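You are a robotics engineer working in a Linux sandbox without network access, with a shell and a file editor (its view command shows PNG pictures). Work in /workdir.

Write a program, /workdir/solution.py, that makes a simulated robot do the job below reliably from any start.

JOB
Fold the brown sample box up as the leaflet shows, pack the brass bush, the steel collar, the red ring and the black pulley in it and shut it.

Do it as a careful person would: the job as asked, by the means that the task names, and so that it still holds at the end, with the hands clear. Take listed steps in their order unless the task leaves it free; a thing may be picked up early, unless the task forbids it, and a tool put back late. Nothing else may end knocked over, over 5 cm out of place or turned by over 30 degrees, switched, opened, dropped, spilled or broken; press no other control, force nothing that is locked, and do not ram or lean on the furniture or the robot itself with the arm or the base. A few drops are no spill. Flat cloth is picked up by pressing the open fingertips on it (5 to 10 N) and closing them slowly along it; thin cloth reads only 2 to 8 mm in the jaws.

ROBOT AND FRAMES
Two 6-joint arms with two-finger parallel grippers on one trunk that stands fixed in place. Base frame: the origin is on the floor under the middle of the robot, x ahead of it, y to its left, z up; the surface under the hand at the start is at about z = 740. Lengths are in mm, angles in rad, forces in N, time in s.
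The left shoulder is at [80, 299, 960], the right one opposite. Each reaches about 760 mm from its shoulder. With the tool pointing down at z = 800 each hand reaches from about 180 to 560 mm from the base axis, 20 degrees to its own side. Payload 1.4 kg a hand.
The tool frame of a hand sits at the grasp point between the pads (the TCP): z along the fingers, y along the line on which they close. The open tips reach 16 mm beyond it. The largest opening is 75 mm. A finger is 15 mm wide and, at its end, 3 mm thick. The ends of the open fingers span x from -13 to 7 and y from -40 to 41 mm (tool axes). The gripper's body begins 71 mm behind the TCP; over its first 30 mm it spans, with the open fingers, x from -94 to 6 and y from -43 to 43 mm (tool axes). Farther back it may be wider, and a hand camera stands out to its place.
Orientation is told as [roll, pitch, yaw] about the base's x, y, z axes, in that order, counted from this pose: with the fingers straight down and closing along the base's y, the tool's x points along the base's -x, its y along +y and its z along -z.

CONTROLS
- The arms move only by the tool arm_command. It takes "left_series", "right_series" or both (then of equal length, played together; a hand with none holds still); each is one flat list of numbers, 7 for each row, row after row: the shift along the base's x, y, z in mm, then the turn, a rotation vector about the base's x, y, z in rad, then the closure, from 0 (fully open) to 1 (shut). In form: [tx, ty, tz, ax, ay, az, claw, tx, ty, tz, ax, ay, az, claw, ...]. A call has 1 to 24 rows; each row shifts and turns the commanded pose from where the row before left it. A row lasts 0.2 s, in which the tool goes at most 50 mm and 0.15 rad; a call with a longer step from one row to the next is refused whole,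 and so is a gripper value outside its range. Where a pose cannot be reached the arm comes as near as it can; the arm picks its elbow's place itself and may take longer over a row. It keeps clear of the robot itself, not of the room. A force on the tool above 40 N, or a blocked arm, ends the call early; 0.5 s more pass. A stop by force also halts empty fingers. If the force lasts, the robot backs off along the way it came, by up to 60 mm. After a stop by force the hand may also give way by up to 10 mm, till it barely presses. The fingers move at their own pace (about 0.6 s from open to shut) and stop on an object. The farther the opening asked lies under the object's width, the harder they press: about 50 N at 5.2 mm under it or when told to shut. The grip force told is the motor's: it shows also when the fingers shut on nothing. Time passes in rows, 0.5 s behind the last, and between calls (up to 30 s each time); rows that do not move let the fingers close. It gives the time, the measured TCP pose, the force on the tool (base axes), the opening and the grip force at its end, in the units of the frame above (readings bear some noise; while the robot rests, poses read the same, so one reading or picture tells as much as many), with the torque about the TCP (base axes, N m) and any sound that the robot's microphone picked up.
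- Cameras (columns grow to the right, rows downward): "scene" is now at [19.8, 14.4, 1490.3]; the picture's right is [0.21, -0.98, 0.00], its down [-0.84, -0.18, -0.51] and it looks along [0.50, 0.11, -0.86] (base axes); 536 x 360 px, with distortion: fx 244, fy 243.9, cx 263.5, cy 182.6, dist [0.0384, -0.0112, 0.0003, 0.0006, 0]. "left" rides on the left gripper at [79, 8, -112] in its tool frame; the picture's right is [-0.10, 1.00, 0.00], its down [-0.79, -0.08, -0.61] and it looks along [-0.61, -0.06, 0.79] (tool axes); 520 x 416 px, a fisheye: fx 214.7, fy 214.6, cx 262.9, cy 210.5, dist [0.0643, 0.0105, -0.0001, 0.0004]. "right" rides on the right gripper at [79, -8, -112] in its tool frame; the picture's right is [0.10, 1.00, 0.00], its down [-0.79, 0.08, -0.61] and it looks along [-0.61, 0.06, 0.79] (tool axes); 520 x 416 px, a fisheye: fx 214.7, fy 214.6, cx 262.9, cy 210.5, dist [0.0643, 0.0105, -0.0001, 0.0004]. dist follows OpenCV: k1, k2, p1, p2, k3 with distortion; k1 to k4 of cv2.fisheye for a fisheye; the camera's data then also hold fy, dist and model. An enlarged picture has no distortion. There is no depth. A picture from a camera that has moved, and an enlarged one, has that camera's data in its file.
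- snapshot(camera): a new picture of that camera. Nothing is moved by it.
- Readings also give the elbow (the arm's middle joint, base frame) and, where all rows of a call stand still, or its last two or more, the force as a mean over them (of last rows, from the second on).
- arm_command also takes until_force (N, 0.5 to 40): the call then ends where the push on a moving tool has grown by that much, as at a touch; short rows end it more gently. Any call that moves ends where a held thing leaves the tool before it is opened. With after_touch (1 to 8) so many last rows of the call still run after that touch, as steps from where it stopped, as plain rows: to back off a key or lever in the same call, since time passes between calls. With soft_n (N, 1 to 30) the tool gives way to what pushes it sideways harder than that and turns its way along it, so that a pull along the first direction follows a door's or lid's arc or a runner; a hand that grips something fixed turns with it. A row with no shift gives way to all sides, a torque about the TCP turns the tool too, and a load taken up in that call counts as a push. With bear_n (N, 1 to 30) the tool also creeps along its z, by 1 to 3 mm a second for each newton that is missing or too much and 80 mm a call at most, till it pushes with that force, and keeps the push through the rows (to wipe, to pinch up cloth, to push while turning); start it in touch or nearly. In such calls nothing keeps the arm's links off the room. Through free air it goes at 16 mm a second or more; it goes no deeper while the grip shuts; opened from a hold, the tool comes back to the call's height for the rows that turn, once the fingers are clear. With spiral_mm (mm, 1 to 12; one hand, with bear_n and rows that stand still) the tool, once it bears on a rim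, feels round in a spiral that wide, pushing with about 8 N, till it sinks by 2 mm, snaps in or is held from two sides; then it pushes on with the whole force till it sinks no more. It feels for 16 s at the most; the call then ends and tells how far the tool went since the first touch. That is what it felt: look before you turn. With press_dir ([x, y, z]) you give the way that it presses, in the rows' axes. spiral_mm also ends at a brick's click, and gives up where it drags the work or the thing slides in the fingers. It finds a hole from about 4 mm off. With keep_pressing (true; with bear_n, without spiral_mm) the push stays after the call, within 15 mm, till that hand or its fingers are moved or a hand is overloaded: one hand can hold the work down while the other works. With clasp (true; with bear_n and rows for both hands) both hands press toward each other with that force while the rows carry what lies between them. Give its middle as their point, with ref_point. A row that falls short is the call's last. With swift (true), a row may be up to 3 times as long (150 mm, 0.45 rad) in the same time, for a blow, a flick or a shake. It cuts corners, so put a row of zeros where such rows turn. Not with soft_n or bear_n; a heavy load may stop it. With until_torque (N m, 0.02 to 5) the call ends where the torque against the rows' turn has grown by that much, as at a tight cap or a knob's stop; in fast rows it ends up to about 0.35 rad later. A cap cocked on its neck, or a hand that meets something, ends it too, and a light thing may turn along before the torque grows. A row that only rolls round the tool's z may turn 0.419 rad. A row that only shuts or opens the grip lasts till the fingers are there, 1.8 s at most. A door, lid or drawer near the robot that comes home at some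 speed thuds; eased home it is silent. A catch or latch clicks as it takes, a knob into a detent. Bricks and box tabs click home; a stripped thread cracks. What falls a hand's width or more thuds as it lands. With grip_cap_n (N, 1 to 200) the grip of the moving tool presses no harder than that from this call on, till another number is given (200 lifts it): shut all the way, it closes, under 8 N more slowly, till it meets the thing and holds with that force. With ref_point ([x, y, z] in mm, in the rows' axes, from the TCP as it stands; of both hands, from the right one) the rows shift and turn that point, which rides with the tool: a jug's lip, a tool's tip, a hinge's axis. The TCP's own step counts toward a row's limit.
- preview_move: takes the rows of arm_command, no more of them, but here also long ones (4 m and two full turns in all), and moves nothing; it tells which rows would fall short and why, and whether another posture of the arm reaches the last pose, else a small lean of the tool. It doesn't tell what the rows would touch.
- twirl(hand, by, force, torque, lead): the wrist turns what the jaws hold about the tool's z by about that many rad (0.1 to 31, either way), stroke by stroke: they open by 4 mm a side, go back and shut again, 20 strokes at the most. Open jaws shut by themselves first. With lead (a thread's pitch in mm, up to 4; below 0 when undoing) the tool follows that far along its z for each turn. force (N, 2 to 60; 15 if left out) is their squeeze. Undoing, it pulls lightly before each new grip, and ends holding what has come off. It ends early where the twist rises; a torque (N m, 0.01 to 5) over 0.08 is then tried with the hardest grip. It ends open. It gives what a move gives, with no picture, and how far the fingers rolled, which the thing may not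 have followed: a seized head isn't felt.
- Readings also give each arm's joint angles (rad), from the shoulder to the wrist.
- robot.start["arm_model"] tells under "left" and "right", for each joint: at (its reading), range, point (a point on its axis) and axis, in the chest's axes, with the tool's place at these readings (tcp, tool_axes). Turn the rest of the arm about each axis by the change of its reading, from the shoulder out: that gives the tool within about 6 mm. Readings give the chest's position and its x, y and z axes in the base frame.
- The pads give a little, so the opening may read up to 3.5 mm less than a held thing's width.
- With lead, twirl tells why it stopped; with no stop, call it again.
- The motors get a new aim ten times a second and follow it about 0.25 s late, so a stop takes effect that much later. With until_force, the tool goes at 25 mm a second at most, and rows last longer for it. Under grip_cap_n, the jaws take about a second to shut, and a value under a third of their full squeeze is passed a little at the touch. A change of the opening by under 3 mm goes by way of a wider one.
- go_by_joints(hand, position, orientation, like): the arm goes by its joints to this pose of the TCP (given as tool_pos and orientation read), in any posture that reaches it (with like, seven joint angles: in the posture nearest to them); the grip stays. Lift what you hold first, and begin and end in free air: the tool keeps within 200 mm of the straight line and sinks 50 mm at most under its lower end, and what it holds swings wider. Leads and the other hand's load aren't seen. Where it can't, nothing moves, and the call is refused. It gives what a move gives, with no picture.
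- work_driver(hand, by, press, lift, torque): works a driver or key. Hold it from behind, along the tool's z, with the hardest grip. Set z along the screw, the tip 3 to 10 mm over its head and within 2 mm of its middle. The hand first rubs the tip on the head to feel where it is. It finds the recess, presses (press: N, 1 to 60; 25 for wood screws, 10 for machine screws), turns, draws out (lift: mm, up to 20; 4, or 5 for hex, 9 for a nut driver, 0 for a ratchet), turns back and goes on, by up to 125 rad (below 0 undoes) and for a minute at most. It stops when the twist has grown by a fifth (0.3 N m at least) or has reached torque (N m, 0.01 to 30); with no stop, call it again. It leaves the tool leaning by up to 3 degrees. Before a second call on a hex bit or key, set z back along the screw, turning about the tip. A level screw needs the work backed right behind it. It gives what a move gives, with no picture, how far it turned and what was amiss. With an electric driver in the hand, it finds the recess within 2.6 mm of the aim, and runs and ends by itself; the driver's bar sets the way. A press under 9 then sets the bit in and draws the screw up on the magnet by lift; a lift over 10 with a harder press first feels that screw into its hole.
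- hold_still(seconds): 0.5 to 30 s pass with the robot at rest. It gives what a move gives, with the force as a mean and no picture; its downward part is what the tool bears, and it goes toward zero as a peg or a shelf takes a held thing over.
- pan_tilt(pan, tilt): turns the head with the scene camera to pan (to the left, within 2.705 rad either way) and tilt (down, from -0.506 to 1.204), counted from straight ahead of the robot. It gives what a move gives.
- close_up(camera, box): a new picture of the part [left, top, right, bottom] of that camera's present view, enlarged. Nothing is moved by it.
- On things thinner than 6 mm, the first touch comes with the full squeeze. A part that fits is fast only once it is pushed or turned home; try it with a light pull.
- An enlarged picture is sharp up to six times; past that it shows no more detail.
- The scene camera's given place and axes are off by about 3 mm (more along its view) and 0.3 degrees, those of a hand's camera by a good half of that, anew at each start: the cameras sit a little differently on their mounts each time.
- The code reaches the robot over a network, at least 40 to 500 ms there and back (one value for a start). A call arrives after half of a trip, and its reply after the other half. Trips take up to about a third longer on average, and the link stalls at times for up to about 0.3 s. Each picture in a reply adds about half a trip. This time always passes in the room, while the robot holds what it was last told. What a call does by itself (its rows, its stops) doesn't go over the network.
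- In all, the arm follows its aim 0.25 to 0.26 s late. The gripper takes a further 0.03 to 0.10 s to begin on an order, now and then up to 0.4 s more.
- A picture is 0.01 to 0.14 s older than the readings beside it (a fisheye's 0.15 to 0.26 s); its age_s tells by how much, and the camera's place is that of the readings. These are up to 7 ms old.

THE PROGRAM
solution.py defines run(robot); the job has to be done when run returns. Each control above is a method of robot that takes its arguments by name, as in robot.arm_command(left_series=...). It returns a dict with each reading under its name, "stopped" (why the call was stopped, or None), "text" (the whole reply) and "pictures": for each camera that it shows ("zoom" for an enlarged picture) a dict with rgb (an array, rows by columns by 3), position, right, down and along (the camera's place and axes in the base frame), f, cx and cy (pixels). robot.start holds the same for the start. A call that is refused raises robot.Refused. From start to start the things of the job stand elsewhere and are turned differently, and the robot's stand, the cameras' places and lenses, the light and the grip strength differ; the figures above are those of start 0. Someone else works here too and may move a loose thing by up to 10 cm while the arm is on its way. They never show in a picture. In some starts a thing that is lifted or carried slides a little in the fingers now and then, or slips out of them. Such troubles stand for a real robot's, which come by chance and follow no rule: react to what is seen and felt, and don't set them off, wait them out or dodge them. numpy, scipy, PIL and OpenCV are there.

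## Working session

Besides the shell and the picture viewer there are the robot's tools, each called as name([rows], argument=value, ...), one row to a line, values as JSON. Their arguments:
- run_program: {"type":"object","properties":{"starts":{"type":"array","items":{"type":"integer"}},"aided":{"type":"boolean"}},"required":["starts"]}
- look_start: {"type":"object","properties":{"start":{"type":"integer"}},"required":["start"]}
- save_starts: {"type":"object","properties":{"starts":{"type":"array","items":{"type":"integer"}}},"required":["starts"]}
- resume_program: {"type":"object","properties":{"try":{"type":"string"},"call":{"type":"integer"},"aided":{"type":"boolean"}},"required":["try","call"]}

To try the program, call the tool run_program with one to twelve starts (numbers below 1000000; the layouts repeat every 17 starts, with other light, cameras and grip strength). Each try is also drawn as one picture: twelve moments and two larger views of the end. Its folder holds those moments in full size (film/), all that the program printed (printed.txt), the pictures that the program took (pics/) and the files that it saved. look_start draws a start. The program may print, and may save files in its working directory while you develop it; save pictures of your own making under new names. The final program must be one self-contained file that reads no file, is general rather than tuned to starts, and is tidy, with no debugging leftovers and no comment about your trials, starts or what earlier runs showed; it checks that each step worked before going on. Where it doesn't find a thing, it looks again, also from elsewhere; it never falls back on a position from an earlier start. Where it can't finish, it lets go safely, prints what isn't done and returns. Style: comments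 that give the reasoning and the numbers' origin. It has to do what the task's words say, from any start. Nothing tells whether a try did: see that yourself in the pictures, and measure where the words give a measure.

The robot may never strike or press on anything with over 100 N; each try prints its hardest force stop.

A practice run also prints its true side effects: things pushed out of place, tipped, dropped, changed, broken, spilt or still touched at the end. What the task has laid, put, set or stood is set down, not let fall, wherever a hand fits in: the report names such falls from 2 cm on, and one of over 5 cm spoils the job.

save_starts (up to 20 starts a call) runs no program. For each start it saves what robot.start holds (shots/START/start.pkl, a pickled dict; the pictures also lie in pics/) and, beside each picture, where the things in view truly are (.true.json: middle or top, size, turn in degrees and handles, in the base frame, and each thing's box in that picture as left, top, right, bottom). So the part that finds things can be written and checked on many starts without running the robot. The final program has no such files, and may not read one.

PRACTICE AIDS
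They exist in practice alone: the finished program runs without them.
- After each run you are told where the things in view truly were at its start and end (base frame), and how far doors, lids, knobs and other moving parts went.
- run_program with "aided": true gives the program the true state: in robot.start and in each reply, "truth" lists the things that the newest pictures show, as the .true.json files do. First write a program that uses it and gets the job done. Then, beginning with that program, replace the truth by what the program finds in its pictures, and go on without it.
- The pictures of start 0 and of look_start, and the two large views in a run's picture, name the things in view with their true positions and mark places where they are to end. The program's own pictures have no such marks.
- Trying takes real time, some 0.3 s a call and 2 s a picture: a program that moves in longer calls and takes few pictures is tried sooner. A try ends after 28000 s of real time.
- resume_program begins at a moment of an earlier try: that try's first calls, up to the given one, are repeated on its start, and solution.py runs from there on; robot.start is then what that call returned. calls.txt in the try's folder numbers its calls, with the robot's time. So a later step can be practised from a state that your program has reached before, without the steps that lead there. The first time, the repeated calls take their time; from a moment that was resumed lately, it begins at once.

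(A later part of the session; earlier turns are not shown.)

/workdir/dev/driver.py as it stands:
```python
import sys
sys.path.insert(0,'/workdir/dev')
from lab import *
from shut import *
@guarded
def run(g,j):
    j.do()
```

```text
truly, at the start (base frame, mm): brown sample box middle [445.0, 135.0, 741.0], turned 178.0 degrees; brass bush middle [498.0, 405.0, 750.0], turned -80.0 degrees; brown sample box inside top [445.0, 133.0, 743.0], turned 178.0 degrees; steel collar middle [605.0, -277.0, 748.0], turned -62.0 degrees; red ring middle [363.0, -305.0, 749.0], turned 108.0 degrees; black pulley middle [575.0, 349.0, 749.0], turned -104.0 degrees; brown sample box right lid wing middle [334.0, -62.0, 741.0], turned to 0.0 degrees (shut 90.0, open 0.0); brown sample box right back ear middle [327.0, 38.0, 741.0], turned to 0.0 degrees (shut 90.0, open 0.0); brown sample box lid middle [440.0, -61.0, 741.0], turned to 0.0 degrees (shut 90.0, open 0.0); brown sample box back wall middle [442.0, 34.0, 741.0], turned to -0.0 degrees (shut 90.0, open 0.0); brown sample box lid flap middle [437.0, -152.0, 741.0], turned to 0.0 degrees (shut 90.0, open 0.0); brown sample box right side middle [329.0, 138.0, 741.0], turned to 0.0 degrees (shut 90.0, open 0.0); brown sample box left lid wing middle [545.0, -67.0, 741.0], turned to 0.0 degrees (shut 90.0, open 0.0); brown sample box right front ear middle [332.0, 240.0, 741.0], turned to -0.0 degrees (shut 90.0, open 0.0); brown sample box left back ear middle [558.0, 31.0, 741.0], turned to 0.0 degrees (shut 90.0, open 0.0); brown sample box inner wall middle [449.0, 290.0, 741.0], turned to 0.0 degrees (shut 90.0, open 0.0)
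truly, at the end (base frame, mm): brown sample box inside top [393.0, 13.0, 743.0], turned 175.0 degrees; brown sample box wall top middle [399.0, 88.0, 790.0], turned to 79.9 degrees (shut 90.0, open 0.0); brown sample box front wall middle [399.0, 92.0, 766.0], turned to 89.5 degrees (shut 90.0, open 0.0); brown sample box inner wall middle [399.0, 85.0, 767.0], turned to 99.1 degrees (shut 90.0, open 0.0); brown sample box back wall middle [386.0, -61.0, 766.0], turned to 90.5 degrees (shut 90.0, open 0.0); brown sample box right side middle [302.0, 23.0, 766.0], turned to 89.5 degrees (shut 90.0, open 0.0); brown sample box right lid wing middle [305.0, 20.0, 768.0], turned to 87.8 degrees (shut 90.0, open 0.0); brown sample box lid middle [393.0, 11.0, 786.0], turned to 92.1 degrees (shut 90.0, open 0.0); brown sample box left side middle [484.0, 7.0, 766.0], turned to 89.5 degrees (shut 90.0, open 0.0)
truly, parts that move: brown sample box right lid wing turns from 90 (shut) to 0 (open) degrees: 0 at the start, 0 to 137.9 on the way, 87.8 at the end; brown sample box right back ear turns from 90 (shut) to 0 (open) degrees: 0 at the start, -4.2 to 140.6 on the way, 90.6 at the end; brown sample box lid turns from 90 (shut) to 0 (open) degrees: 0 at the start, -1.8 to 92.1 on the way, 92.1 at the end; brown sample box back wall turns from 90 (shut) to 0 (open) degrees: -0 at the start, -2.2 to 90.5 on the way, 90.5 at the end; brown sample box lid flap turns from 90 (shut) to 0 (open) degrees: 0 at the start, 0 to 138.6 on the way, 88.2 at the end; brown sample box right side turns from 90 (shut) to 0 (open) degrees: 0 at the start, 0 to 137.4 on the way, 89.5 at the end; brown sample box left lid wing turns from 90 (shut) to 0 (open) degrees: 0 at the start, 0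 to 138.6 on the way, 87.8 at the end; brown sample box right front ear turns from 90 (shut) to 0 (open) degrees: -0 at the start, -4.1 to 137.1 on the way, 89.6 at the end
The box is folded, packed and shut.

start 248: the program ran to its end; ended at 1287 s after 731 calls; force stops 2, the hardest at 40 N; side effects: none; picture: runs/098_start248/film.png
truly, at the start (base frame, mm): brown sample box middle [325.0, 171.0, 741.0], turned 160.0 degrees; brass bush middle [602.0, 380.0, 750.0], turned 170.0 degrees; brown sample box inside top [324.0, 169.0, 743.0], turned 160.0 degrees; steel collar middle [348.0, -210.0, 748.0], turned -79.0 degrees; red ring middle [425.0, -268.0, 749.0], turned -60.0 degrees; black pulley middle [412.0, 460.0, 749.0], turned 145.0 degrees; brown sample box front wall middle [359.0, 265.0, 741.0], turned to -0.0 degrees (shut 90.0, open 0.0); brown sample box lid middle [257.0, -14.0, 741.0], turned to 0.0 degrees (shut 90.0, open 0.0); brown sample box wall top middle [369.0, 291.0, 741.0], turned to -0.0 degrees (shut 90.0, open 0.0); brown sample box inner wall middle [378.0, 316.0, 741.0], turned to 0.0 degrees (shut 90.0, open 0.0); brown sample box lid flap middle [226.0, -99.0, 741.0], turned to 0.0 degrees (shut 90.0, open 0.0); brown sample box left lid wing middle [355.0, -53.0, 741.0], turned to 0.0 degrees (shut 90.0, open 0.0); brown sample box left front ear middle [469.0, 227.0, 741.0], turned to -0.0 degrees (shut 90.0, open 0.0); brown sample box back wall middle [290.0, 76.0, 741.0], turned to -0.0 degrees (shut 90.0, open 0.0); brown sample box right front ear middle [252.0, 307.0, 741.0], turned to -0.0 degrees (shut 90.0, open 0.0); brown sample box right lid wing middle [157.0, 20.0, 741.0],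 turned to 0.0 degrees (shut 90.0, open 0.0)
truly, at the end (base frame, mm): brown sample box inside top [399.0, 15.0, 743.0], turned 174.0 degrees; brown sample box wall top middle [406.0, 90.0, 790.0], turned to 79.6 degrees (shut 90.0, open 0.0); brown sample box front wall middle [407.0, 93.0, 766.0], turned to 89.5 degrees (shut 90.0, open 0.0); brown sample box inner wall middle [406.0, 86.0, 767.0], turned to 99.4 degrees (shut 90.0, open 0.0); brown sample box back wall middle [392.0, -59.0, 766.0], turned to 90.5 degrees (shut 90.0, open 0.0); brown sample box right side middle [308.0, 26.0, 766.0], turned to 89.5 degrees (shut 90.0, open 0.0); brown sample box right lid wing middle [312.0, 23.0, 768.0], turned to 87.8 degrees (shut 90.0, open 0.0); brown sample box lid middle [399.0, 12.0, 786.0], turned to 92.2 degrees (shut 90.0, open 0.0); brown sample box left side middle [490.0, 8.0, 766.0], turned to 89.5 degrees (shut 90.0, open 0.0); box leaflet middle [648.0, 102.0, 873.0], turned -91.0 degrees; stores carton middle [733.0, -362.0, 787.0], turned -87.0 degrees
truly, parts that move: brown sample box front wall turns from 90 (shut) to 0 (open) degrees: -0 at the start, -0.7 to 89.9 on the way, 89.5 at the end; brown sample box lid turns from 90 (shut) to 0 (open) degrees: 0 at the start, -1.8 to 92.2 on the way, 92.2 at the end; brown sample box wall top turns from 90 (shut) to 0 (open) degrees: -0 at the start, -0.2 to 96.5 on the way, 79.6 at the end; brown sample box inner wall turns from 90 (shut) to 0 (open) degrees: 0 at the start, 0 to 109 on the way, 99.4 at the end; brown sample box lid flap turns from 90 (shut) to 0 (open) degrees: 0 at the start, 0 to 139.7 on the way, 88.2 at the end; brown sample box left lid wing turns from 90 (shut)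 to 0 (open) degrees: 0 at the start, 0 to 138.3 on the way, 87.8 at the end; brown sample box left front ear turns from 90 (shut) to 0 (open) degrees: -0 at the start, -6.6 to 137.9 on the way, 89.6 at the end; brown sample box back wall turns from 90 (shut) to 0 (open) degrees: -0 at the start, -1.6 to 90.5 on the way, 90.5 at the end
The box is folded, packed and shut.

start 249: the program ran to its end; ended at 1101 s after 623 calls; force stops 0; side effects: none; picture: runs/098_start249/film.png
truly, at the start (base frame, mm): brown sample box middle [439.0, -64.0, 741.0], turned 21.0 degrees; brass bush middle [475.0, 361.0, 750.0], turned -2.0 degrees; brown sample box inside top [438.0, -62.0, 743.0], turned 21.0 degrees; steel collar middle [533.0, -351.0, 748.0], turned -146.0 degrees; red ring middle [325.0, -337.0, 749.0], turned 52.0 degrees; black pulley middle [552.0, 215.0, 749.0], turned -129.0 degrees; brown sample box left front ear middle [367.0, -201.0, 741.0], turned to -0.0 degrees (shut 90.0, open 0.0); brown sample box left side middle [331.0, -105.0, 741.0], turned to 0.0 degrees (shut 90.0, open 0.0); brown sample box wall top middle [484.0, -184.0, 741.0], turned to -0.0 degrees (shut 90.0, open 0.0); brown sample box front wall middle [474.0, -158.0, 741.0], turned to -0.0 degrees (shut 90.0, open 0.0); brown sample box inner wall middle [493.0, -209.0, 741.0], turned to 0.0 degrees (shut 90.0, open 0.0); brown sample box left back ear middle [296.0, -11.0, 741.0], turned to 0.0 degrees (shut 90.0, open 0.0); brown sample box right front ear middle [583.0, -119.0, 741.0], turned to -0.0 degrees (shut 90.0, open 0.0); brown sample box back wall middle [404.0, 30.0, 741.0], turned to -0.0 degrees (shut 90.0, open 0.0); brown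 sample box right side middle [547.0, -23.0, 741.0], turned to 0.0 degrees (shut 90.0, open 0.0); brown sample box lid flap middle [338.0, 205.0, 741.0], turned to 0.0 degrees (shut 90.0, open 0.0)
truly, at the end (base frame, mm): brown sample box middle [398.0, -10.0, 741.0], turned 2.0 degrees; brown sample box inside top [398.0, -8.0, 743.0], turned 2.0 degrees; brown sample box wall top middle [401.0, -83.0, 790.0], turned to 79.5 degrees (shut 90.0, open 0.0); brown sample box front wall middle [401.0, -87.0, 766.0], turned to 89.5 degrees (shut 90.0, open 0.0); brown sample box left back ear middle [330.0, 61.0, 766.0], turned to 89.9 degrees (shut 90.0, open 0.0); brown sample box inner wall middle [401.0, -80.0, 767.0], turned to 99.5 degrees (shut 90.0, open 0.0); brown sample box back wall middle [395.0, 66.0, 766.0], turned to 90.5 degrees (shut 90.0, open 0.0); brown sample box left side middle [306.0, -14.0, 766.0], turned to 89.5 degrees (shut 90.0, open 0.0); brown sample box left lid wing middle [310.0, -11.0, 768.0], turned to 87.8 degrees (shut 90.0, open 0.0); brown sample box lid middle [397.0, -5.0, 786.0], turned to 92.2 degrees (shut 90.0, open 0.0); brown sample box right side middle [489.0, -6.0, 766.0], turned to 89.5 degrees (shut 90.0, open 0.0)
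truly, parts that move: brown sample box left front ear turns from 90 (shut) to 0 (open) degrees: -0 at the start, -5.3 to 137.3 on the way, 89.9 at the end; brown sample box left side turns from 90 (shut) to 0 (open) degrees: 0 at the start, 0 to 138.2 on the way, 89.5 at the end; brown sample box wall top turns from 90 (shut) to 0 (open) degrees: -0 at the start, -0.2 to 97 on the way, 79.5 at the end; brown sample box front wall turns from 90 (shut) to 0 (open) degrees: -0 at the start, -0.2 to 92 on the way, 89.5 at the end; brown sample box inner wall turns from 90 (shut) to 0 (open) degrees: 0 at the start, 0 to 108.6 on the way, 99.5 at the end; brown sample box left back ear turns from 90 (shut) to 0 (open) degrees: 0 at the start, -5.5 to 138.3 on the way, 89.9 at the end; brown sample box right front ear turns from 90 (shut) to 0 (open) degrees: -0 at the start, -5.2 to 133.5 on the way, 89.6 at the end; brown sample box back wall turns from 90 (shut) to 0 (open) degrees: -0 at the start, -1.6 to 90.5 on the way, 90.5 at the end
The box is folded, packed and shut.

start 250: the program ran to its end; ended at 1184 s after 752 calls; force stops 2, the hardest at 40 N; side effects: none; picture: runs/098_start250/film.png
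truly, at the start (base frame, mm): brown sample box middle [492.0, 115.0, 741.0], turned 167.0 degrees; brass bush middle [693.0, 298.0, 750.0], turned 97.0 degrees; brown sample box inside top [492.0, 113.0, 743.0], turned 167.0 degrees; steel collar middle [492.0, -300.0, 748.0], turned 174.0 degrees; red ring middle [340.0, -250.0, 749.0], turned -98.0 degrees; black pulley middle [354.0, 354.0, 749.0], turned -39.0 degrees; brown sample box right front ear middle [403.0, 241.0, 741.0], turned to -0.0 degrees (shut 90.0, open 0.0); brown sample box right side middle [380.0, 142.0, 741.0], turned to 0.0 degrees (shut 90.0, open 0.0); brown sample box right lid wing middle [344.0, -55.0, 741.0], turned to 0.0 degrees (shut 90.0, open 0.0); brown sample box lid flap middle [426.0, -164.0, 741.0], turned to 0.0 degrees (shut 90.0, open 0.0); brown sample box lid middle [447.0, -76.0, 741.0], turned to 0.0 degrees (shut 90.0, open 0.0); brown sample box right back ear middle [357.0, 44.0, 741.0], turned to 0.0 degrees (shut 90.0, open 0.0); brown sample box front wall middle [515.0, 213.0, 741.0], turned to -0.0 degrees (shut 90.0, open 0.0); brown sample box wall top middle [522.0, 240.0, 741.0], turned to -0.0 degrees (shut 90.0, open 0.0); brown sample box inner wall middle [528.0, 266.0, 741.0], turned to 0.0 degrees (shut 90.0, open 0.0); brown sample box back wall middle [469.0, 17.0, 741.0], turned to -0.0 degrees (shut 90.0, open 0.0)
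truly, at the end (base frame, mm): brown sample box inside top [402.0, 6.0, 743.0], turned 178.0 degrees; brown sample box wall top middle [404.0, 81.0, 790.0], turned to 78.8 degrees (shut 90.0, open 0.0); brown sample box front wall middle [404.0, 84.0, 766.0], turned to 89.5 degrees (shut 90.0, open 0.0); brown sample box inner wall middle [404.0, 77.0, 767.0], turned to 100.2 degrees (shut 90.0, open 0.0); brown sample box back wall middle [400.0, -69.0, 766.0], turned to 90.5 degrees (shut 90.0, open 0.0); brown sample box right side middle [311.0, 10.0, 766.0], turned to 89.5 degrees (shut 90.0, open 0.0); brown sample box right lid wing middle [314.0, 7.0, 768.0], turned to 87.8 degrees (shut 90.0, open 0.0); brown sample box lid middle [402.0, 3.0, 786.0], turned to 92.2 degrees (shut 90.0, open 0.0); brown sample box left side middle [494.0, 5.0, 766.0], turned to 89.5 degrees (shut 90.0, open 0.0)
truly, parts that move: brown sample box right front ear turns from 90 (shut) to 0 (open) degrees: -0 at the start, -4.1 to 137.2 on the way, 89.6 at the end; brown sample box right side turns from 90 (shut) to 0 (open) degrees: 0 at the start, 0 to 137.4 on the way, 89.5 at the end; brown sample box right lid wing turns from 90 (shut) to 0 (open) degrees: 0 at the start, 0 to 139.5 on the way, 87.8 at the end; brown sample box lid flap turns from 90 (shut) to 0 (open) degrees: 0 at the start, 0 to 140 on the way, 88.2 at the end; brown sample box lid turns from 90 (shut) to 0 (open) degrees: 0 at the start, -1.8 to 92.2 on the way, 92.2 at the end; brown sample box right back ear turns from 90 (shut) to 0 (open) degrees: 0 at the start, -4.2 to 135.8 on the way, 90 at the end; brown sample box front wall turns from 90 (shut) to 0 (open) degrees: -0 at the start, -0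 to 91 on the way, 89.5 at the end; brown sample box wall top turns from 90 (shut) to 0 (open) degrees: -0 at the start, -0.2 to 98 on the way, 78.8 at the end
The box is folded, packed and shut.

start 251: the program ran to its end; ended at 1031 s after 637 calls; force stops 0; side effects: none; picture: runs/098_start251/film.png
truly, at the start (base frame, mm): brown sample box middle [436.0, 118.0, 741.0], turned 173.0 degrees; brass bush middle [571.0, 396.0, 750.0], turned -47.0 degrees; brown sample box inside top [435.0, 117.0, 743.0], turned 173.0 degrees; steel collar middle [401.0, -210.0, 748.0], turned 13.0 degrees; red ring middle [431.0, -289.0, 749.0], turned 101.0 degrees; black pulley middle [316.0, 464.0, 749.0], turned -133.0 degrees; brown sample box right lid wing middle [308.0, -68.0, 741.0], turned to 0.0 degrees (shut 90.0, open 0.0); brown sample box right front ear middle [333.0, 233.0, 741.0], turned to -0.0 degrees (shut 90.0, open 0.0); brown sample box front wall middle [447.0, 218.0, 741.0], turned to -0.0 degrees (shut 90.0, open 0.0); brown sample box wall top middle [450.0, 246.0, 741.0], turned to -0.0 degrees (shut 90.0, open 0.0); brown sample box inner wall middle [453.0, 272.0, 741.0], turned to 0.0 degrees (shut 90.0, open 0.0); brown sample box lid middle [413.0, -77.0, 741.0], turned to 0.0 degrees (shut 90.0, open 0.0); brown sample box right back ear middle [309.0, 32.0, 741.0], turned to 0.0 degrees (shut 90.0, open 0.0); brown sample box lid flap middle [403.0, -167.0, 741.0], turned to 0.0 degrees (shut 90.0, open 0.0); brown sample box right side middle [321.0, 132.0, 741.0], turned to 0.0 degrees (shut 90.0, open 0.0); brown sample box back wall middle [424.0, 18.0, 741.0], turned to -0.0 degrees (shut 90.0, open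 0.0)
truly, at the end (base frame, mm): brown sample box inside top [387.0, 6.0, 743.0], turned 178.0 degrees; brown sample box wall top middle [390.0, 81.0, 790.0], turned to 79.2 degrees (shut 90.0, open 0.0); brown sample box front wall middle [390.0, 85.0, 766.0], turned to 89.5 degrees (shut 90.0, open 0.0); brown sample box inner wall middle [389.0, 78.0, 767.0], turned to 99.7 degrees (shut 90.0, open 0.0); brown sample box back wall middle [384.0, -68.0, 766.0], turned to 90.5 degrees (shut 90.0, open 0.0); brown sample box right side middle [295.0, 11.0, 766.0], turned to 89.5 degrees (shut 90.0, open 0.0); brown sample box right lid wing middle [299.0, 9.0, 768.0], turned to 87.8 degrees (shut 90.0, open 0.0); brown sample box lid middle [387.0, 3.0, 786.0], turned to 92.1 degrees (shut 90.0, open 0.0); brown sample box left side middle [479.0, 5.0, 766.0], turned to 89.5 degrees (shut 90.0, open 0.0)
truly, parts that move: brown sample box right lid wing turns from 90 (shut) to 0 (open) degrees: 0 at the start, 0 to 138.7 on the way, 87.8 at the end; brown sample box right front ear turns from 90 (shut) to 0 (open) degrees: -0 at the start, -4.3 to 137.4 on the way, 89.6 at the end; brown sample box front wall turns from 90 (shut) to 0 (open) degrees: -0 at the start, -0.2 to 91.8 on the way, 89.5 at the end; brown sample box wall top turns from 90 (shut) to 0 (open) degrees: -0 at the start, -0.2 to 96.5 on the way, 79.2 at the end; brown sample box inner wall turns from 90 (shut) to 0 (open) degrees: 0 at the start, 0 to 109.1 on the way, 99.7 at the end; brown sample box lid turns from 90 (shut) to 0 (open) degrees: 0 at the start, -1.9 to 92.1 on the way, 92.1 at the end; brown sample box right back ear turns from 90 (shut) to 0 (open) degrees: 0 at the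 start, -4.5 to 135.4 on the way, 91.4 at the end; brown sample box lid flap turns from 90 (shut) to 0 (open) degrees: 0 at the start, -0.1 to 138.7 on the way, 88.2 at the end
The box is folded, packed and shut.

start 252: the program ran to its end; ended at 1052 s after 667 calls; force stops 0; side effects: none; picture: runs/098_start252/film.png
truly, at the start (base frame, mm): brown sample box middle [423.0, 72.0, 741.0], turned -178.0 degrees; brass bush middle [537.0, 364.0, 750.0], turned 80.0 degrees; brown sample box inside top [423.0, 71.0, 743.0], turned -178.0 degrees; steel collar middle [529.0, -229.0, 748.0], turned -144.0 degrees; red ring middle [476.0, -354.0, 749.0], turned 84.0 degrees; black pulley middle [382.0, 372.0, 749.0], turned -6.0 degrees; brown sample box right lid wing middle [326.0, -131.0, 741.0], turned to 0.0 degrees (shut 90.0, open 0.0); brown sample box right back ear middle [311.0, -32.0, 741.0], turned to 0.0 degrees (shut 90.0, open 0.0); brown sample box inner wall middle [416.0, 227.0, 741.0], turned to 0.0 degrees (shut 90.0, open 0.0); brown sample box wall top middle [418.0, 200.0, 741.0], turned to -0.0 degrees (shut 90.0, open 0.0); brown sample box right front ear middle [303.0, 170.0, 741.0], turned to -0.0 degrees (shut 90.0, open 0.0); brown sample box front wall middle [419.0, 173.0, 741.0], turned to -0.0 degrees (shut 90.0, open 0.0); brown sample box lid middle [431.0, -124.0, 741.0], turned to 0.0 degrees (shut 90.0, open 0.0); brown sample box back wall middle [427.0, -28.0, 741.0], turned to -0.0 degrees (shut 90.0, open 0.0); brown sample box right side middle [307.0, 68.0, 741.0], turned to 0.0 degrees (shut 90.0, open 0.0); brown sample box lid flap middle [434.0, -215.0, 741.0], turned to 0.0 degrees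 (shut 90.0, open 0.0)
truly, at the end (base frame, mm): brown sample box inside top [400.0, 3.0, 743.0], turned 178.0 degrees; brown sample box wall top middle [403.0, 78.0, 790.0], turned to 79.1 degrees (shut 90.0, open 0.0); brown sample box front wall middle [403.0, 82.0, 766.0], turned to 89.5 degrees (shut 90.0, open 0.0); brown sample box inner wall middle [403.0, 75.0, 767.0], turned to 99.9 degrees (shut 90.0, open 0.0); brown sample box back wall middle [397.0, -71.0, 766.0], turned to 90.5 degrees (shut 90.0, open 0.0); brown sample box right side middle [308.0, 9.0, 766.0], turned to 89.5 degrees (shut 90.0, open 0.0); brown sample box right lid wing middle [312.0, 6.0, 768.0], turned to 87.8 degrees (shut 90.0, open 0.0); brown sample box lid middle [400.0, 0.0, 786.0], turned to 92.2 degrees (shut 90.0, open 0.0); brown sample box left side middle [491.0, 1.0, 766.0], turned to 89.5 degrees (shut 90.0, open 0.0); box leaflet middle [683.0, 68.0, 873.0], turned -93.0 degrees
truly, parts that move: brown sample box right lid wing turns from 90 (shut) to 0 (open) degrees: 0 at the start, 0 to 140.4 on the way, 87.8 at the end; brown sample box right back ear turns from 90 (shut) to 0 (open) degrees: 0 at the start, -2.7 to 137.3 on the way, 90.5 at the end; brown sample box inner wall turns from 90 (shut) to 0 (open) degrees: 0 at the start, -0.1 to 110.1 on the way, 99.9 at the end; brown sample box wall top turns from 90 (shut) to 0 (open) degrees: -0 at the start, -0.1 to 97.5 on the way, 79.1 at the end; brown sample box right front ear turns from 90 (shut) to 0 (open) degrees: -0 at the start, -2.6 to 136.8 on the way, 89.6 at the end; brown sample box front wall turns from 90 (shut) to 0 (open) degrees: -0 at the start, -0.2 to 92.5 on the way, 89.5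 at the end; brown sample box lid turns from 90 (shut) to 0 (open) degrees: 0 at the start, -1.9 to 92.2 on the way, 92.2 at the end; brown sample box back wall turns from 90 (shut) to 0 (open) degrees: -0 at the start, -3 to 90.5 on the way, 90.5 at the end
The box is folded, packed and shut.

start 253: the program ran to its end; ended at 1148 s after 693 calls; force stops 0; side effects: none; picture: runs/098_start253/film.png
truly, at the start (base frame, mm): brown sample box middle [485.0, 173.0, 741.0], turned -175.0 degrees; brass bush middle [681.0, 447.0, 750.0], turned -39.0 degrees; brown sample box inside top [485.0, 171.0, 743.0], turned -175.0 degrees; steel collar middle [643.0, -302.0, 748.0], turned -54.0 degrees; red ring middle [458.0, -229.0, 749.0], turned -38.0 degrees; black pulley middle [592.0, 480.0, 749.0], turned 89.0 degrees; brown sample box right front ear middle [361.0, 264.0, 741.0], turned to -0.0 degrees (shut 90.0, open 0.0); brown sample box right side middle [370.0, 162.0, 741.0], turned to 0.0 degrees (shut 90.0, open 0.0); brown sample box front wall middle [476.0, 273.0, 741.0], turned to -0.0 degrees (shut 90.0, open 0.0); brown sample box wall top middle [473.0, 300.0, 741.0], turned to -0.0 degrees (shut 90.0, open 0.0); brown sample box inner wall middle [471.0, 327.0, 741.0], turned to 0.0 degrees (shut 90.0, open 0.0); brown sample box right back ear middle [379.0, 62.0, 741.0], turned to 0.0 degrees (shut 90.0, open 0.0); brown sample box right lid wing middle [399.0, -35.0, 741.0], turned to 0.0 degrees (shut 90.0, open 0.0); brown sample box back wall middle [494.0, 72.0, 741.0], turned to -0.0 degrees (shut 90.0, open 0.0); brown sample box left front ear middle [591.0, 285.0, 741.0], turned to -0.0 degrees (shut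 90.0, open 0.0); brown sample box left side middle [600.0, 183.0, 741.0], turned to 0.0 degrees (shut 90.0, open 0.0)
truly, at the end (base frame, mm): brown sample box inside top [392.0, 18.0, 743.0], turned 177.0 degrees; brown sample box wall top middle [396.0, 93.0, 790.0], turned to 79.9 degrees (shut 90.0, open 0.0); brown sample box front wall middle [396.0, 97.0, 766.0], turned to 89.5 degrees (shut 90.0, open 0.0); brown sample box inner wall middle [396.0, 90.0, 767.0], turned to 99.2 degrees (shut 90.0, open 0.0); brown sample box back wall middle [387.0, -56.0, 766.0], turned to 90.5 degrees (shut 90.0, open 0.0); brown sample box right side middle [300.0, 25.0, 766.0], turned to 89.5 degrees (shut 90.0, open 0.0); brown sample box right lid wing middle [304.0, 23.0, 768.0], turned to 87.8 degrees (shut 90.0, open 0.0); brown sample box lid middle [391.0, 15.0, 786.0], turned to 92.2 degrees (shut 90.0, open 0.0); brown sample box left side middle [483.0, 14.0, 766.0], turned to 89.5 degrees (shut 90.0, open 0.0)
truly, parts that move: brown sample box right front ear turns from 90 (shut) to 0 (open) degrees: -0 at the start, -4.3 to 138.1 on the way, 89.6 at the end; brown sample box right side turns from 90 (shut) to 0 (open) degrees: 0 at the start, 0 to 137.6 on the way, 89.5 at the end; brown sample box front wall turns from 90 (shut) to 0 (open) degrees: -0 at the start, -0.2 to 89.9 on the way, 89.5 at the end; brown sample box wall top turns from 90 (shut) to 0 (open) degrees: -0 at the start, -0.1 to 97.1 on the way, 79.9 at the end; brown sample box inner wall turns from 90 (shut) to 0 (open) degrees: 0 at the start, 0 to 108.3 on the way, 99.2 at the end; brown sample box right back ear turns from 90 (shut) to 0 (open) degrees: 0 at the start,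 -4.5 to 135.2 on the way, 90.5 at the end; brown sample box right lid wing turns from 90 (shut) to 0 (open) degrees: 0 at the start, 0 to 139.5 on the way, 87.8 at the end; brown sample box back wall turns from 90 (shut) to 0 (open) degrees: -0 at the start, -1.2 to 90.5 on the way, 90.5 at the end
The box is folded, packed and shut.

start 254: the program ran to its end; ended at 1008 s after 615 calls; force stops 0; side effects: none; picture: runs/098_start254/film.png
truly, at the start (base frame, mm): brown sample box middle [337.0, 34.0, 741.0], turned 156.0 degrees; brass bush middle [426.0, 267.0, 750.0], turned -120.0 degrees; brown sample box inside top [336.0, 32.0, 743.0], turned 156.0 degrees; steel collar middle [414.0, -435.0, 748.0], turned 108.0 degrees; red ring middle [373.0, -348.0, 749.0], turned 89.0 degrees; black pulley middle [232.0, 271.0, 749.0], turned -57.0 degrees; brown sample box left lid wing middle [352.0, -191.0, 741.0], turned to 0.0 degrees (shut 90.0, open 0.0); brown sample box front wall middle [378.0, 126.0, 741.0], turned to -0.0 degrees (shut 90.0, open 0.0); brown sample box right front ear middle [273.0, 174.0, 741.0], turned to -0.0 degrees (shut 90.0, open 0.0); brown sample box wall top middle [389.0, 151.0, 741.0], turned to -0.0 degrees (shut 90.0, open 0.0); brown sample box left back ear middle [401.0, -105.0, 741.0], turned to 0.0 degrees (shut 90.0, open 0.0); brown sample box right side middle [231.0, 81.0, 741.0], turned to 0.0 degrees (shut 90.0, open 0.0); brown sample box lid middle [257.0, -146.0, 741.0], turned to 0.0 degrees (shut 90.0, open 0.0); brown sample box inner wall middle [400.0, 175.0, 741.0], turned to 0.0 degrees (shut 90.0, open 0.0); brown sample box back wall middle [296.0, -58.0, 741.0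], turned to -0.0 degrees (shut 90.0, open 0.0); brown sample box lid flap middle [220.0, -229.0, 741.0], turned to 0.0 degrees (shut 90.0, open 0.0)
truly, at the end (base frame, mm): brown sample box wall top middle [408.0, 83.0, 790.0], turned to 79.2 degrees (shut 90.0, open 0.0); brown sample box front wall middle [408.0, 86.0, 766.0], turned to 89.5 degrees (shut 90.0, open 0.0); brown sample box inner wall middle [407.0, 79.0, 767.0], turned to 99.8 degrees (shut 90.0, open 0.0); brown sample box back wall middle [393.0, -66.0, 766.0], turned to 90.5 degrees (shut 90.0, open 0.0); brown sample box right side middle [309.0, 19.0, 766.0], turned to 89.5 degrees (shut 90.0, open 0.0); brown sample box right lid wing middle [313.0, 16.0, 768.0], turned to 87.8 degrees (shut 90.0, open 0.0); brown sample box lid middle [400.0, 5.0, 786.0], turned to 92.2 degrees (shut 90.0, open 0.0); brown sample box left side middle [492.0, 1.0, 766.0], turned to 89.5 degrees (shut 90.0, open 0.0)
truly, parts that move: brown sample box left lid wing turns from 90 (shut) to 0 (open) degrees: 0 at the start, 0 to 138.9 on the way, 87.8 at the end; brown sample box front wall turns from 90 (shut) to 0 (open) degrees: -0 at the start, -0.2 to 90.2 on the way, 89.5 at the end; brown sample box right front ear turns from 90 (shut) to 0 (open) degrees: -0 at the start, -5.2 to 137.7 on the way, 89.6 at the end; brown sample box wall top turns from 90 (shut) to 0 (open) degrees: -0 at the start, -0.5 to 91 on the way, 79.2 at the end; brown sample box left back ear turns from 90 (shut) to 0 (open) degrees: 0 at the start, 0 to 135.8 on the way, 90.6 at the end; brown sample box right side turns from 90 (shut) to 0 (open) degrees: 0 at the start, 0 to 138.2 on the way, 89.5 at the end; brown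 sample box lid turns from 90 (shut) to 0 (open) degrees: 0 at the start, -1.8 to 92.2 on the way, 92.2 at the end; brown sample box inner wall turns from 90 (shut) to 0 (open) degrees: 0 at the start, 0 to 108.5 on the way, 99.8 at the end
The box is folded, packed and shut.

start 255: the program ran to its end; ended at 1409 s after 702 calls; force stops 1, the hardest at 40 N; side effects: none; picture: runs/098_start255/film.png
truly, at the start (base frame, mm): brown sample box middle [463.0, 143.0, 741.0], turned 170.0 degrees; brass bush middle [308.0, 501.0, 750.0], turned 49.0 degrees; brown sample box inside top [463.0, 141.0, 743.0], turned 170.0 degrees; steel collar middle [524.0, -161.0, 748.0], turned 71.0 degrees; red ring middle [423.0, -233.0, 749.0], turned 56.0 degrees; black pulley middle [324.0, 431.0, 749.0], turned 2.0 degrees; brown sample box right lid wing middle [325.0, -35.0, 741.0], turned to 0.0 degrees (shut 90.0, open 0.0); brown sample box right front ear middle [367.0, 264.0, 741.0], turned to -0.0 degrees (shut 90.0, open 0.0); brown sample box right back ear middle [332.0, 64.0, 741.0], turned to 0.0 degrees (shut 90.0, open 0.0); brown sample box right side middle [349.0, 163.0, 741.0], turned to 0.0 degrees (shut 90.0, open 0.0); brown sample box lid middle [429.0, -50.0, 741.0], turned to 0.0 degrees (shut 90.0, open 0.0); brown sample box lid flap middle [413.0, -140.0, 741.0], turned to 0.0 degrees (shut 90.0, open 0.0); brown sample box front wall middle [481.0, 242.0, 741.0], turned to -0.0 degrees (shut 90.0, open 0.0); brown sample box back wall middle [446.0, 44.0, 741.0], turned to -0.0 degrees (shut 90.0, open 0.0); brown sample box wall top middle [485.0, 269.0, 741.0], turned to -0.0 degrees (shut 90.0, open 0.0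); brown sample box inner wall middle [490.0, 296.0, 741.0], turned to 0.0 degrees (shut 90.0, open 0.0)
truly, at the end (base frame, mm): brown sample box inside top [403.0, 6.0, 743.0], turned 178.0 degrees; brown sample box wall top middle [405.0, 82.0, 790.0], turned to 79.2 degrees (shut 90.0, open 0.0); brown sample box front wall middle [405.0, 85.0, 766.0], turned to 89.5 degrees (shut 90.0, open 0.0); brown sample box inner wall middle [405.0, 78.0, 767.0], turned to 99.7 degrees (shut 90.0, open 0.0); brown sample box back wall middle [401.0, -68.0, 766.0], turned to 90.0 degrees (shut 90.0, open 0.0); brown sample box right side middle [311.0, 11.0, 766.0], turned to 89.5 degrees (shut 90.0, open 0.0); brown sample box right lid wing middle [315.0, 8.0, 768.0], turned to 87.8 degrees (shut 90.0, open 0.0); brown sample box lid middle [403.0, 3.0, 786.0], turned to 92.6 degrees (shut 90.0, open 0.0); brown sample box left side middle [494.0, 6.0, 766.0], turned to 89.5 degrees (shut 90.0, open 0.0)
truly, parts that move: brown sample box right lid wing turns from 90 (shut) to 0 (open) degrees: 0 at the start, 0 to 140 on the way, 87.8 at the end; brown sample box right front ear turns from 90 (shut) to 0 (open) degrees: -0 at the start, -2.2 to 136.9 on the way, 89.6 at the end; brown sample box right back ear turns from 90 (shut) to 0 (open) degrees: 0 at the start, -2.3 to 135.5 on the way, 89.6 at the end; brown sample box right side turns from 90 (shut) to 0 (open) degrees: 0 at the start, 0 to 136.1 on the way, 89.5 at the end; brown sample box lid turns from 90 (shut) to 0 (open) degrees: 0 at the start, -1.8 to 92.6 on the way, 92.6 at the end; brown sample box lid flap turns from 90 (shut) to 0 (open) degrees: 0 at the start, 0 to 138.8 on the way, 87.6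 at the end; brown sample box front wall turns from 90 (shut) to 0 (open) degrees: -0 at the start, -0.3 to 92 on the way, 89.5 at the end; brown sample box back wall turns from 90 (shut) to 0 (open) degrees: -0 at the start, -2.2 to 90.5 on the way, 90 at the end
The box is folded, packed and shut.
```

```bash
cd /workdir; cmp solution.py dev/solution_098.py && echo same; ls runs/098_start255/film runs/098_start255/pics | tail -22; for r in 089 090 091 094 097; do for d in runs/${r}_start*; do s=${d##*start}; if [ $((s%17)) = 6 ] || [ $((s%17)) = 15 ]; then echo "## $d"; grep -E "look" $d/log.txt | grep -oE "box [0-9]+,[-0-9]+" | awk '{split($2,a,","); printf "%s ", a[1]}' | tr ' ' '\n' | uniq | tr '\n' ' ' | cut -c1-260; echo; fi; done; done
```

```text
same
698_right.json
698_right.png
709_right.json
709_right.png
717_right.json
717_right.png
721_left.json
721_left.png
725_right.json
725_right.png
727_left.json
727_left.png
736_right.json
736_right.png
742_left.json
742_left.png
750_left.json
750_left.png
757_left.json
757_left.png
763_left.json
763_left.png
## runs/089_start125
476 480 477 478 479 423 418 416 417 416 415 418 419 415 414 412 411 409 408 423 425 424 397 393 391 397 392 391 387 383 384 385 384 383 382 406 403 402 405 406 405 404 412 425 427 428 429 415 416 417 416 415 388 385 386 387 385 391 398 399 

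## runs/089_start134
491 492 491 493 492 493 

## runs/090_start134
491 492 491 493 492 422 426 425 424 452 451 450 425 427 426 409 407 426 427 400 403 408 403 402 404 405 402 401 402 401 400 399 402 401 422 419 420 421 420 421 424 425 436 438 433 435 436 437 438 439 425 426 425 422 393 394 392 394 395 397 398 

## runs/090_start142
472 474 475 422 415 412 414 418 419 418 407 406 407 408 407 389 388 417 415 397 420 417 419 393 398 399 394 395 397 399 397 396 397 395 396 412 410 409 413 414 417 418 422 423 428 430 429 428 430 421 422 423 425 424 426 424 426 388 389 388 389 388 390 393 395 

## runs/090_start151
484 488 490 489 415 419 420 421 408 410 411 410 409 417 416 390 392 396 397 393 392 395 396 392 391 392 391 390 393 413 411 412 413 411 412 422 421 422 424 423 422 414 415 418 417 384 383 384 383 384 390 392 393 

## runs/094_start219
487 490 491 490 421 425 429 427 426 424 423 418 417 416 425 424 397 400 404 406 401 403 404 399 398 399 398 397 400 420 418 417 418 417 413 409 408 405 403 418 417 418 417 418 420 419 414 391 389 391 394 397 

## runs/097_start236
487 490 488 490 489 413 418 419 417 410 409 422 421 420 390 392 391 392 396 392 395 392 391 390 392 417 416 417 415 416 417 418 420 419 424 423 422 417 418 420 419 421 388 389 393 395 396 
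```

View /workdir/runs/098_start255/film.png

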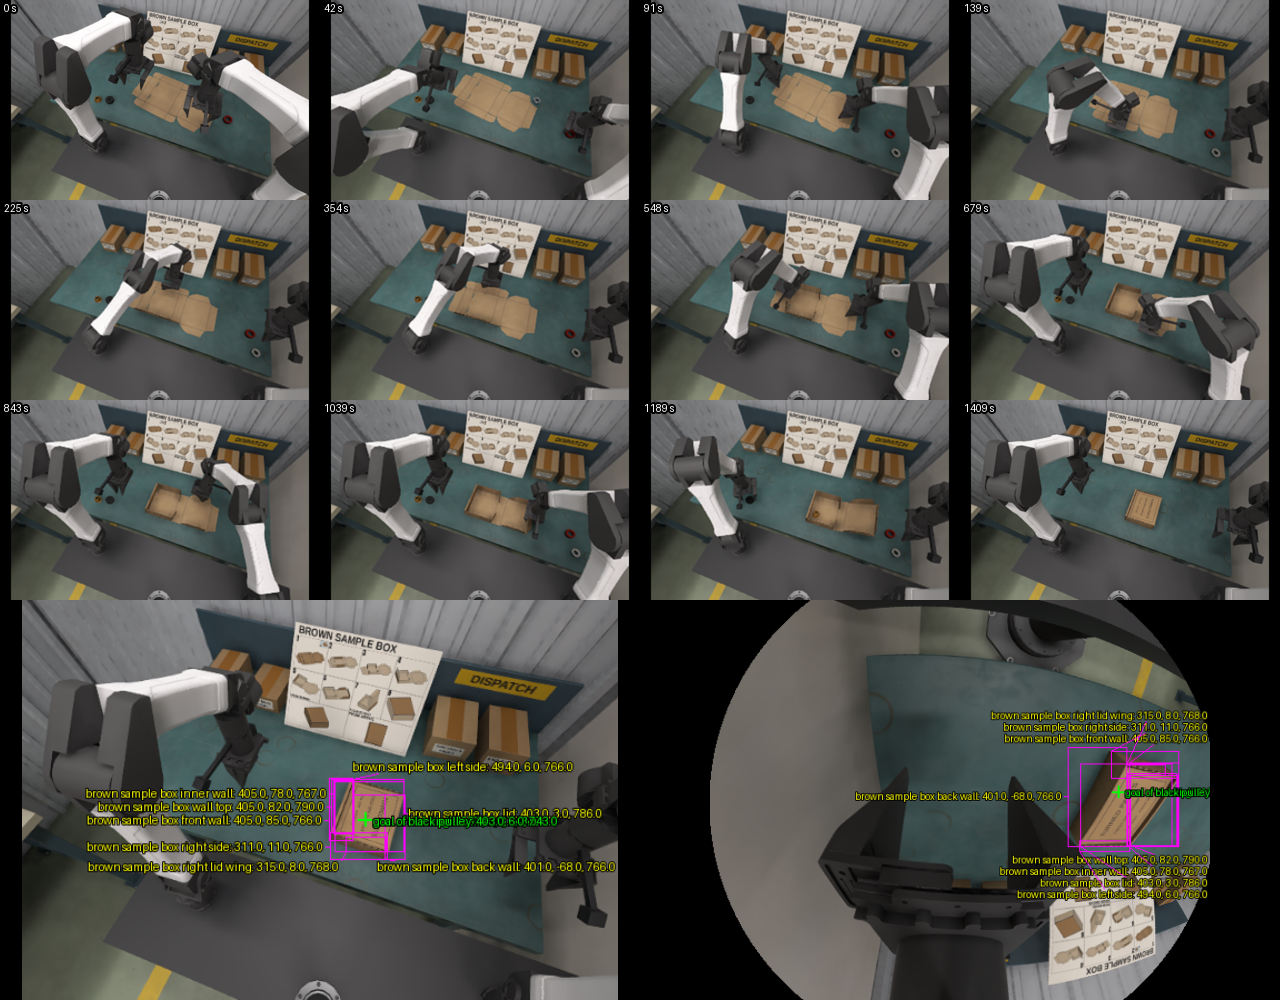

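```bash
cd /workdir; cp dev/driver.py solution.py
```

```text
(no output)
```

run_program(starts=[244], aided=true)

```text
start 244: the program ran to its end; ended at 1258 s after 767 calls; force stops 0; side effects: none; picture: runs/099_start244/film.png
truly, at the start (base frame, mm): brown sample box middle [472.0, -99.0, 741.0], turned 176.0 degrees; brass bush middle [430.0, 256.0, 750.0], turned 109.0 degrees; brown sample box inside top [472.0, -101.0, 743.0], turned 176.0 degrees; steel collar middle [669.0, -344.0, 748.0], turned -65.0 degrees; red ring middle [498.0, -455.0, 749.0], turned 100.0 degrees; black pulley middle [582.0, 360.0, 749.0], turned 106.0 degrees; brown sample box right back ear middle [349.0, -190.0, 741.0], turned to 0.0 degrees (shut 90.0, open 0.0); brown sample box right side middle [356.0, -90.0, 741.0], turned to 0.0 degrees (shut 90.0, open 0.0); brown sample box right lid wing middle [351.0, -290.0, 741.0], turned to 0.0 degrees (shut 90.0, open 0.0); brown sample box back wall middle [464.0, -200.0, 741.0], turned to -0.0 degrees (shut 90.0, open 0.0); brown sample box right front ear middle [365.0, 12.0, 741.0], turned to -0.0 degrees (shut 90.0, open 0.0); brown sample box lid middle [457.0, -295.0, 741.0], turned to 0.0 degrees (shut 90.0, open 0.0); brown sample box front wall middle [480.0, 1.0, 741.0], turned to -0.0 degrees (shut 90.0, open 0.0); brown sample box wall top middle [482.0, 29.0, 741.0], turned to -0.0 degrees (shut 90.0, open 0.0); brown sample box lid flap middle [450.0, -385.0, 741.0], turned to 0.0 degrees (shut 90.0, open 0.0); brown sample box inner wall middle [484.0, 56.0, 741.0], turned to 0.0 degrees (shut 90.0, open 0.0)
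truly, at the end (base frame, mm): brown sample box inside top [391.0, 10.0, 743.0], turned -178.0 degrees; brown sample box wall top middle [388.0, 85.0, 790.0], turned to 78.0 degrees (shut 90.0, open 0.0); brown sample box front wall middle [388.0, 89.0, 766.0], turned to 89.5 degrees (shut 90.0, open 0.0); brown sample box inner wall middle [388.0, 82.0, 767.0], turned to 100.9 degrees (shut 90.0, open 0.0); brown sample box back wall middle [394.0, -64.0, 766.0], turned to 90.5 degrees (shut 90.0, open 0.0); brown sample box right side middle [299.0, 8.0, 766.0], turned to 89.5 degrees (shut 90.0, open 0.0); brown sample box right lid wing middle [303.0, 6.0, 768.0], turned to 87.8 degrees (shut 90.0, open 0.0); brown sample box lid middle [391.0, 7.0, 786.0], turned to 92.2 degrees (shut 90.0, open 0.0); brown sample box left side middle [482.0, 16.0, 766.0], turned to 89.5 degrees (shut 90.0, open 0.0)
truly, parts that move: brown sample box right back ear turns from 90 (shut) to 0 (open) degrees: 0 at the start, -3.8 to 135.9 on the way, 90 at the end; brown sample box right side turns from 90 (shut) to 0 (open) degrees: 0 at the start, 0 to 137.1 on the way, 89.5 at the end; brown sample box right lid wing turns from 90 (shut) to 0 (open) degrees: 0 at the start, 0 to 138 on the way, 87.8 at the end; brown sample box back wall turns from 90 (shut) to 0 (open) degrees: -0 at the start, -2.6 to 90.5 on the way, 90.5 at the end; brown sample box right front ear turns from 90 (shut) to 0 (open) degrees: -0 at the start, -3.6 to 137.5 on the way, 89.7 at the end; brown sample box lid turns from 90 (shut) to 0 (open) degrees: 0 at the start, -1.6 to 92.2 on the way, 92.2 at the end; brown sample box front wall turns from 90 (shut) to 0 (open) degrees: -0 at the start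, -0.6 to 91.7 on the way, 89.5 at the end; brown sample box wall top turns from 90 (shut) to 0 (open) degrees: -0 at the start, -0.1 to 97.7 on the way, 78 at the end
The box is folded, packed and shut.
```

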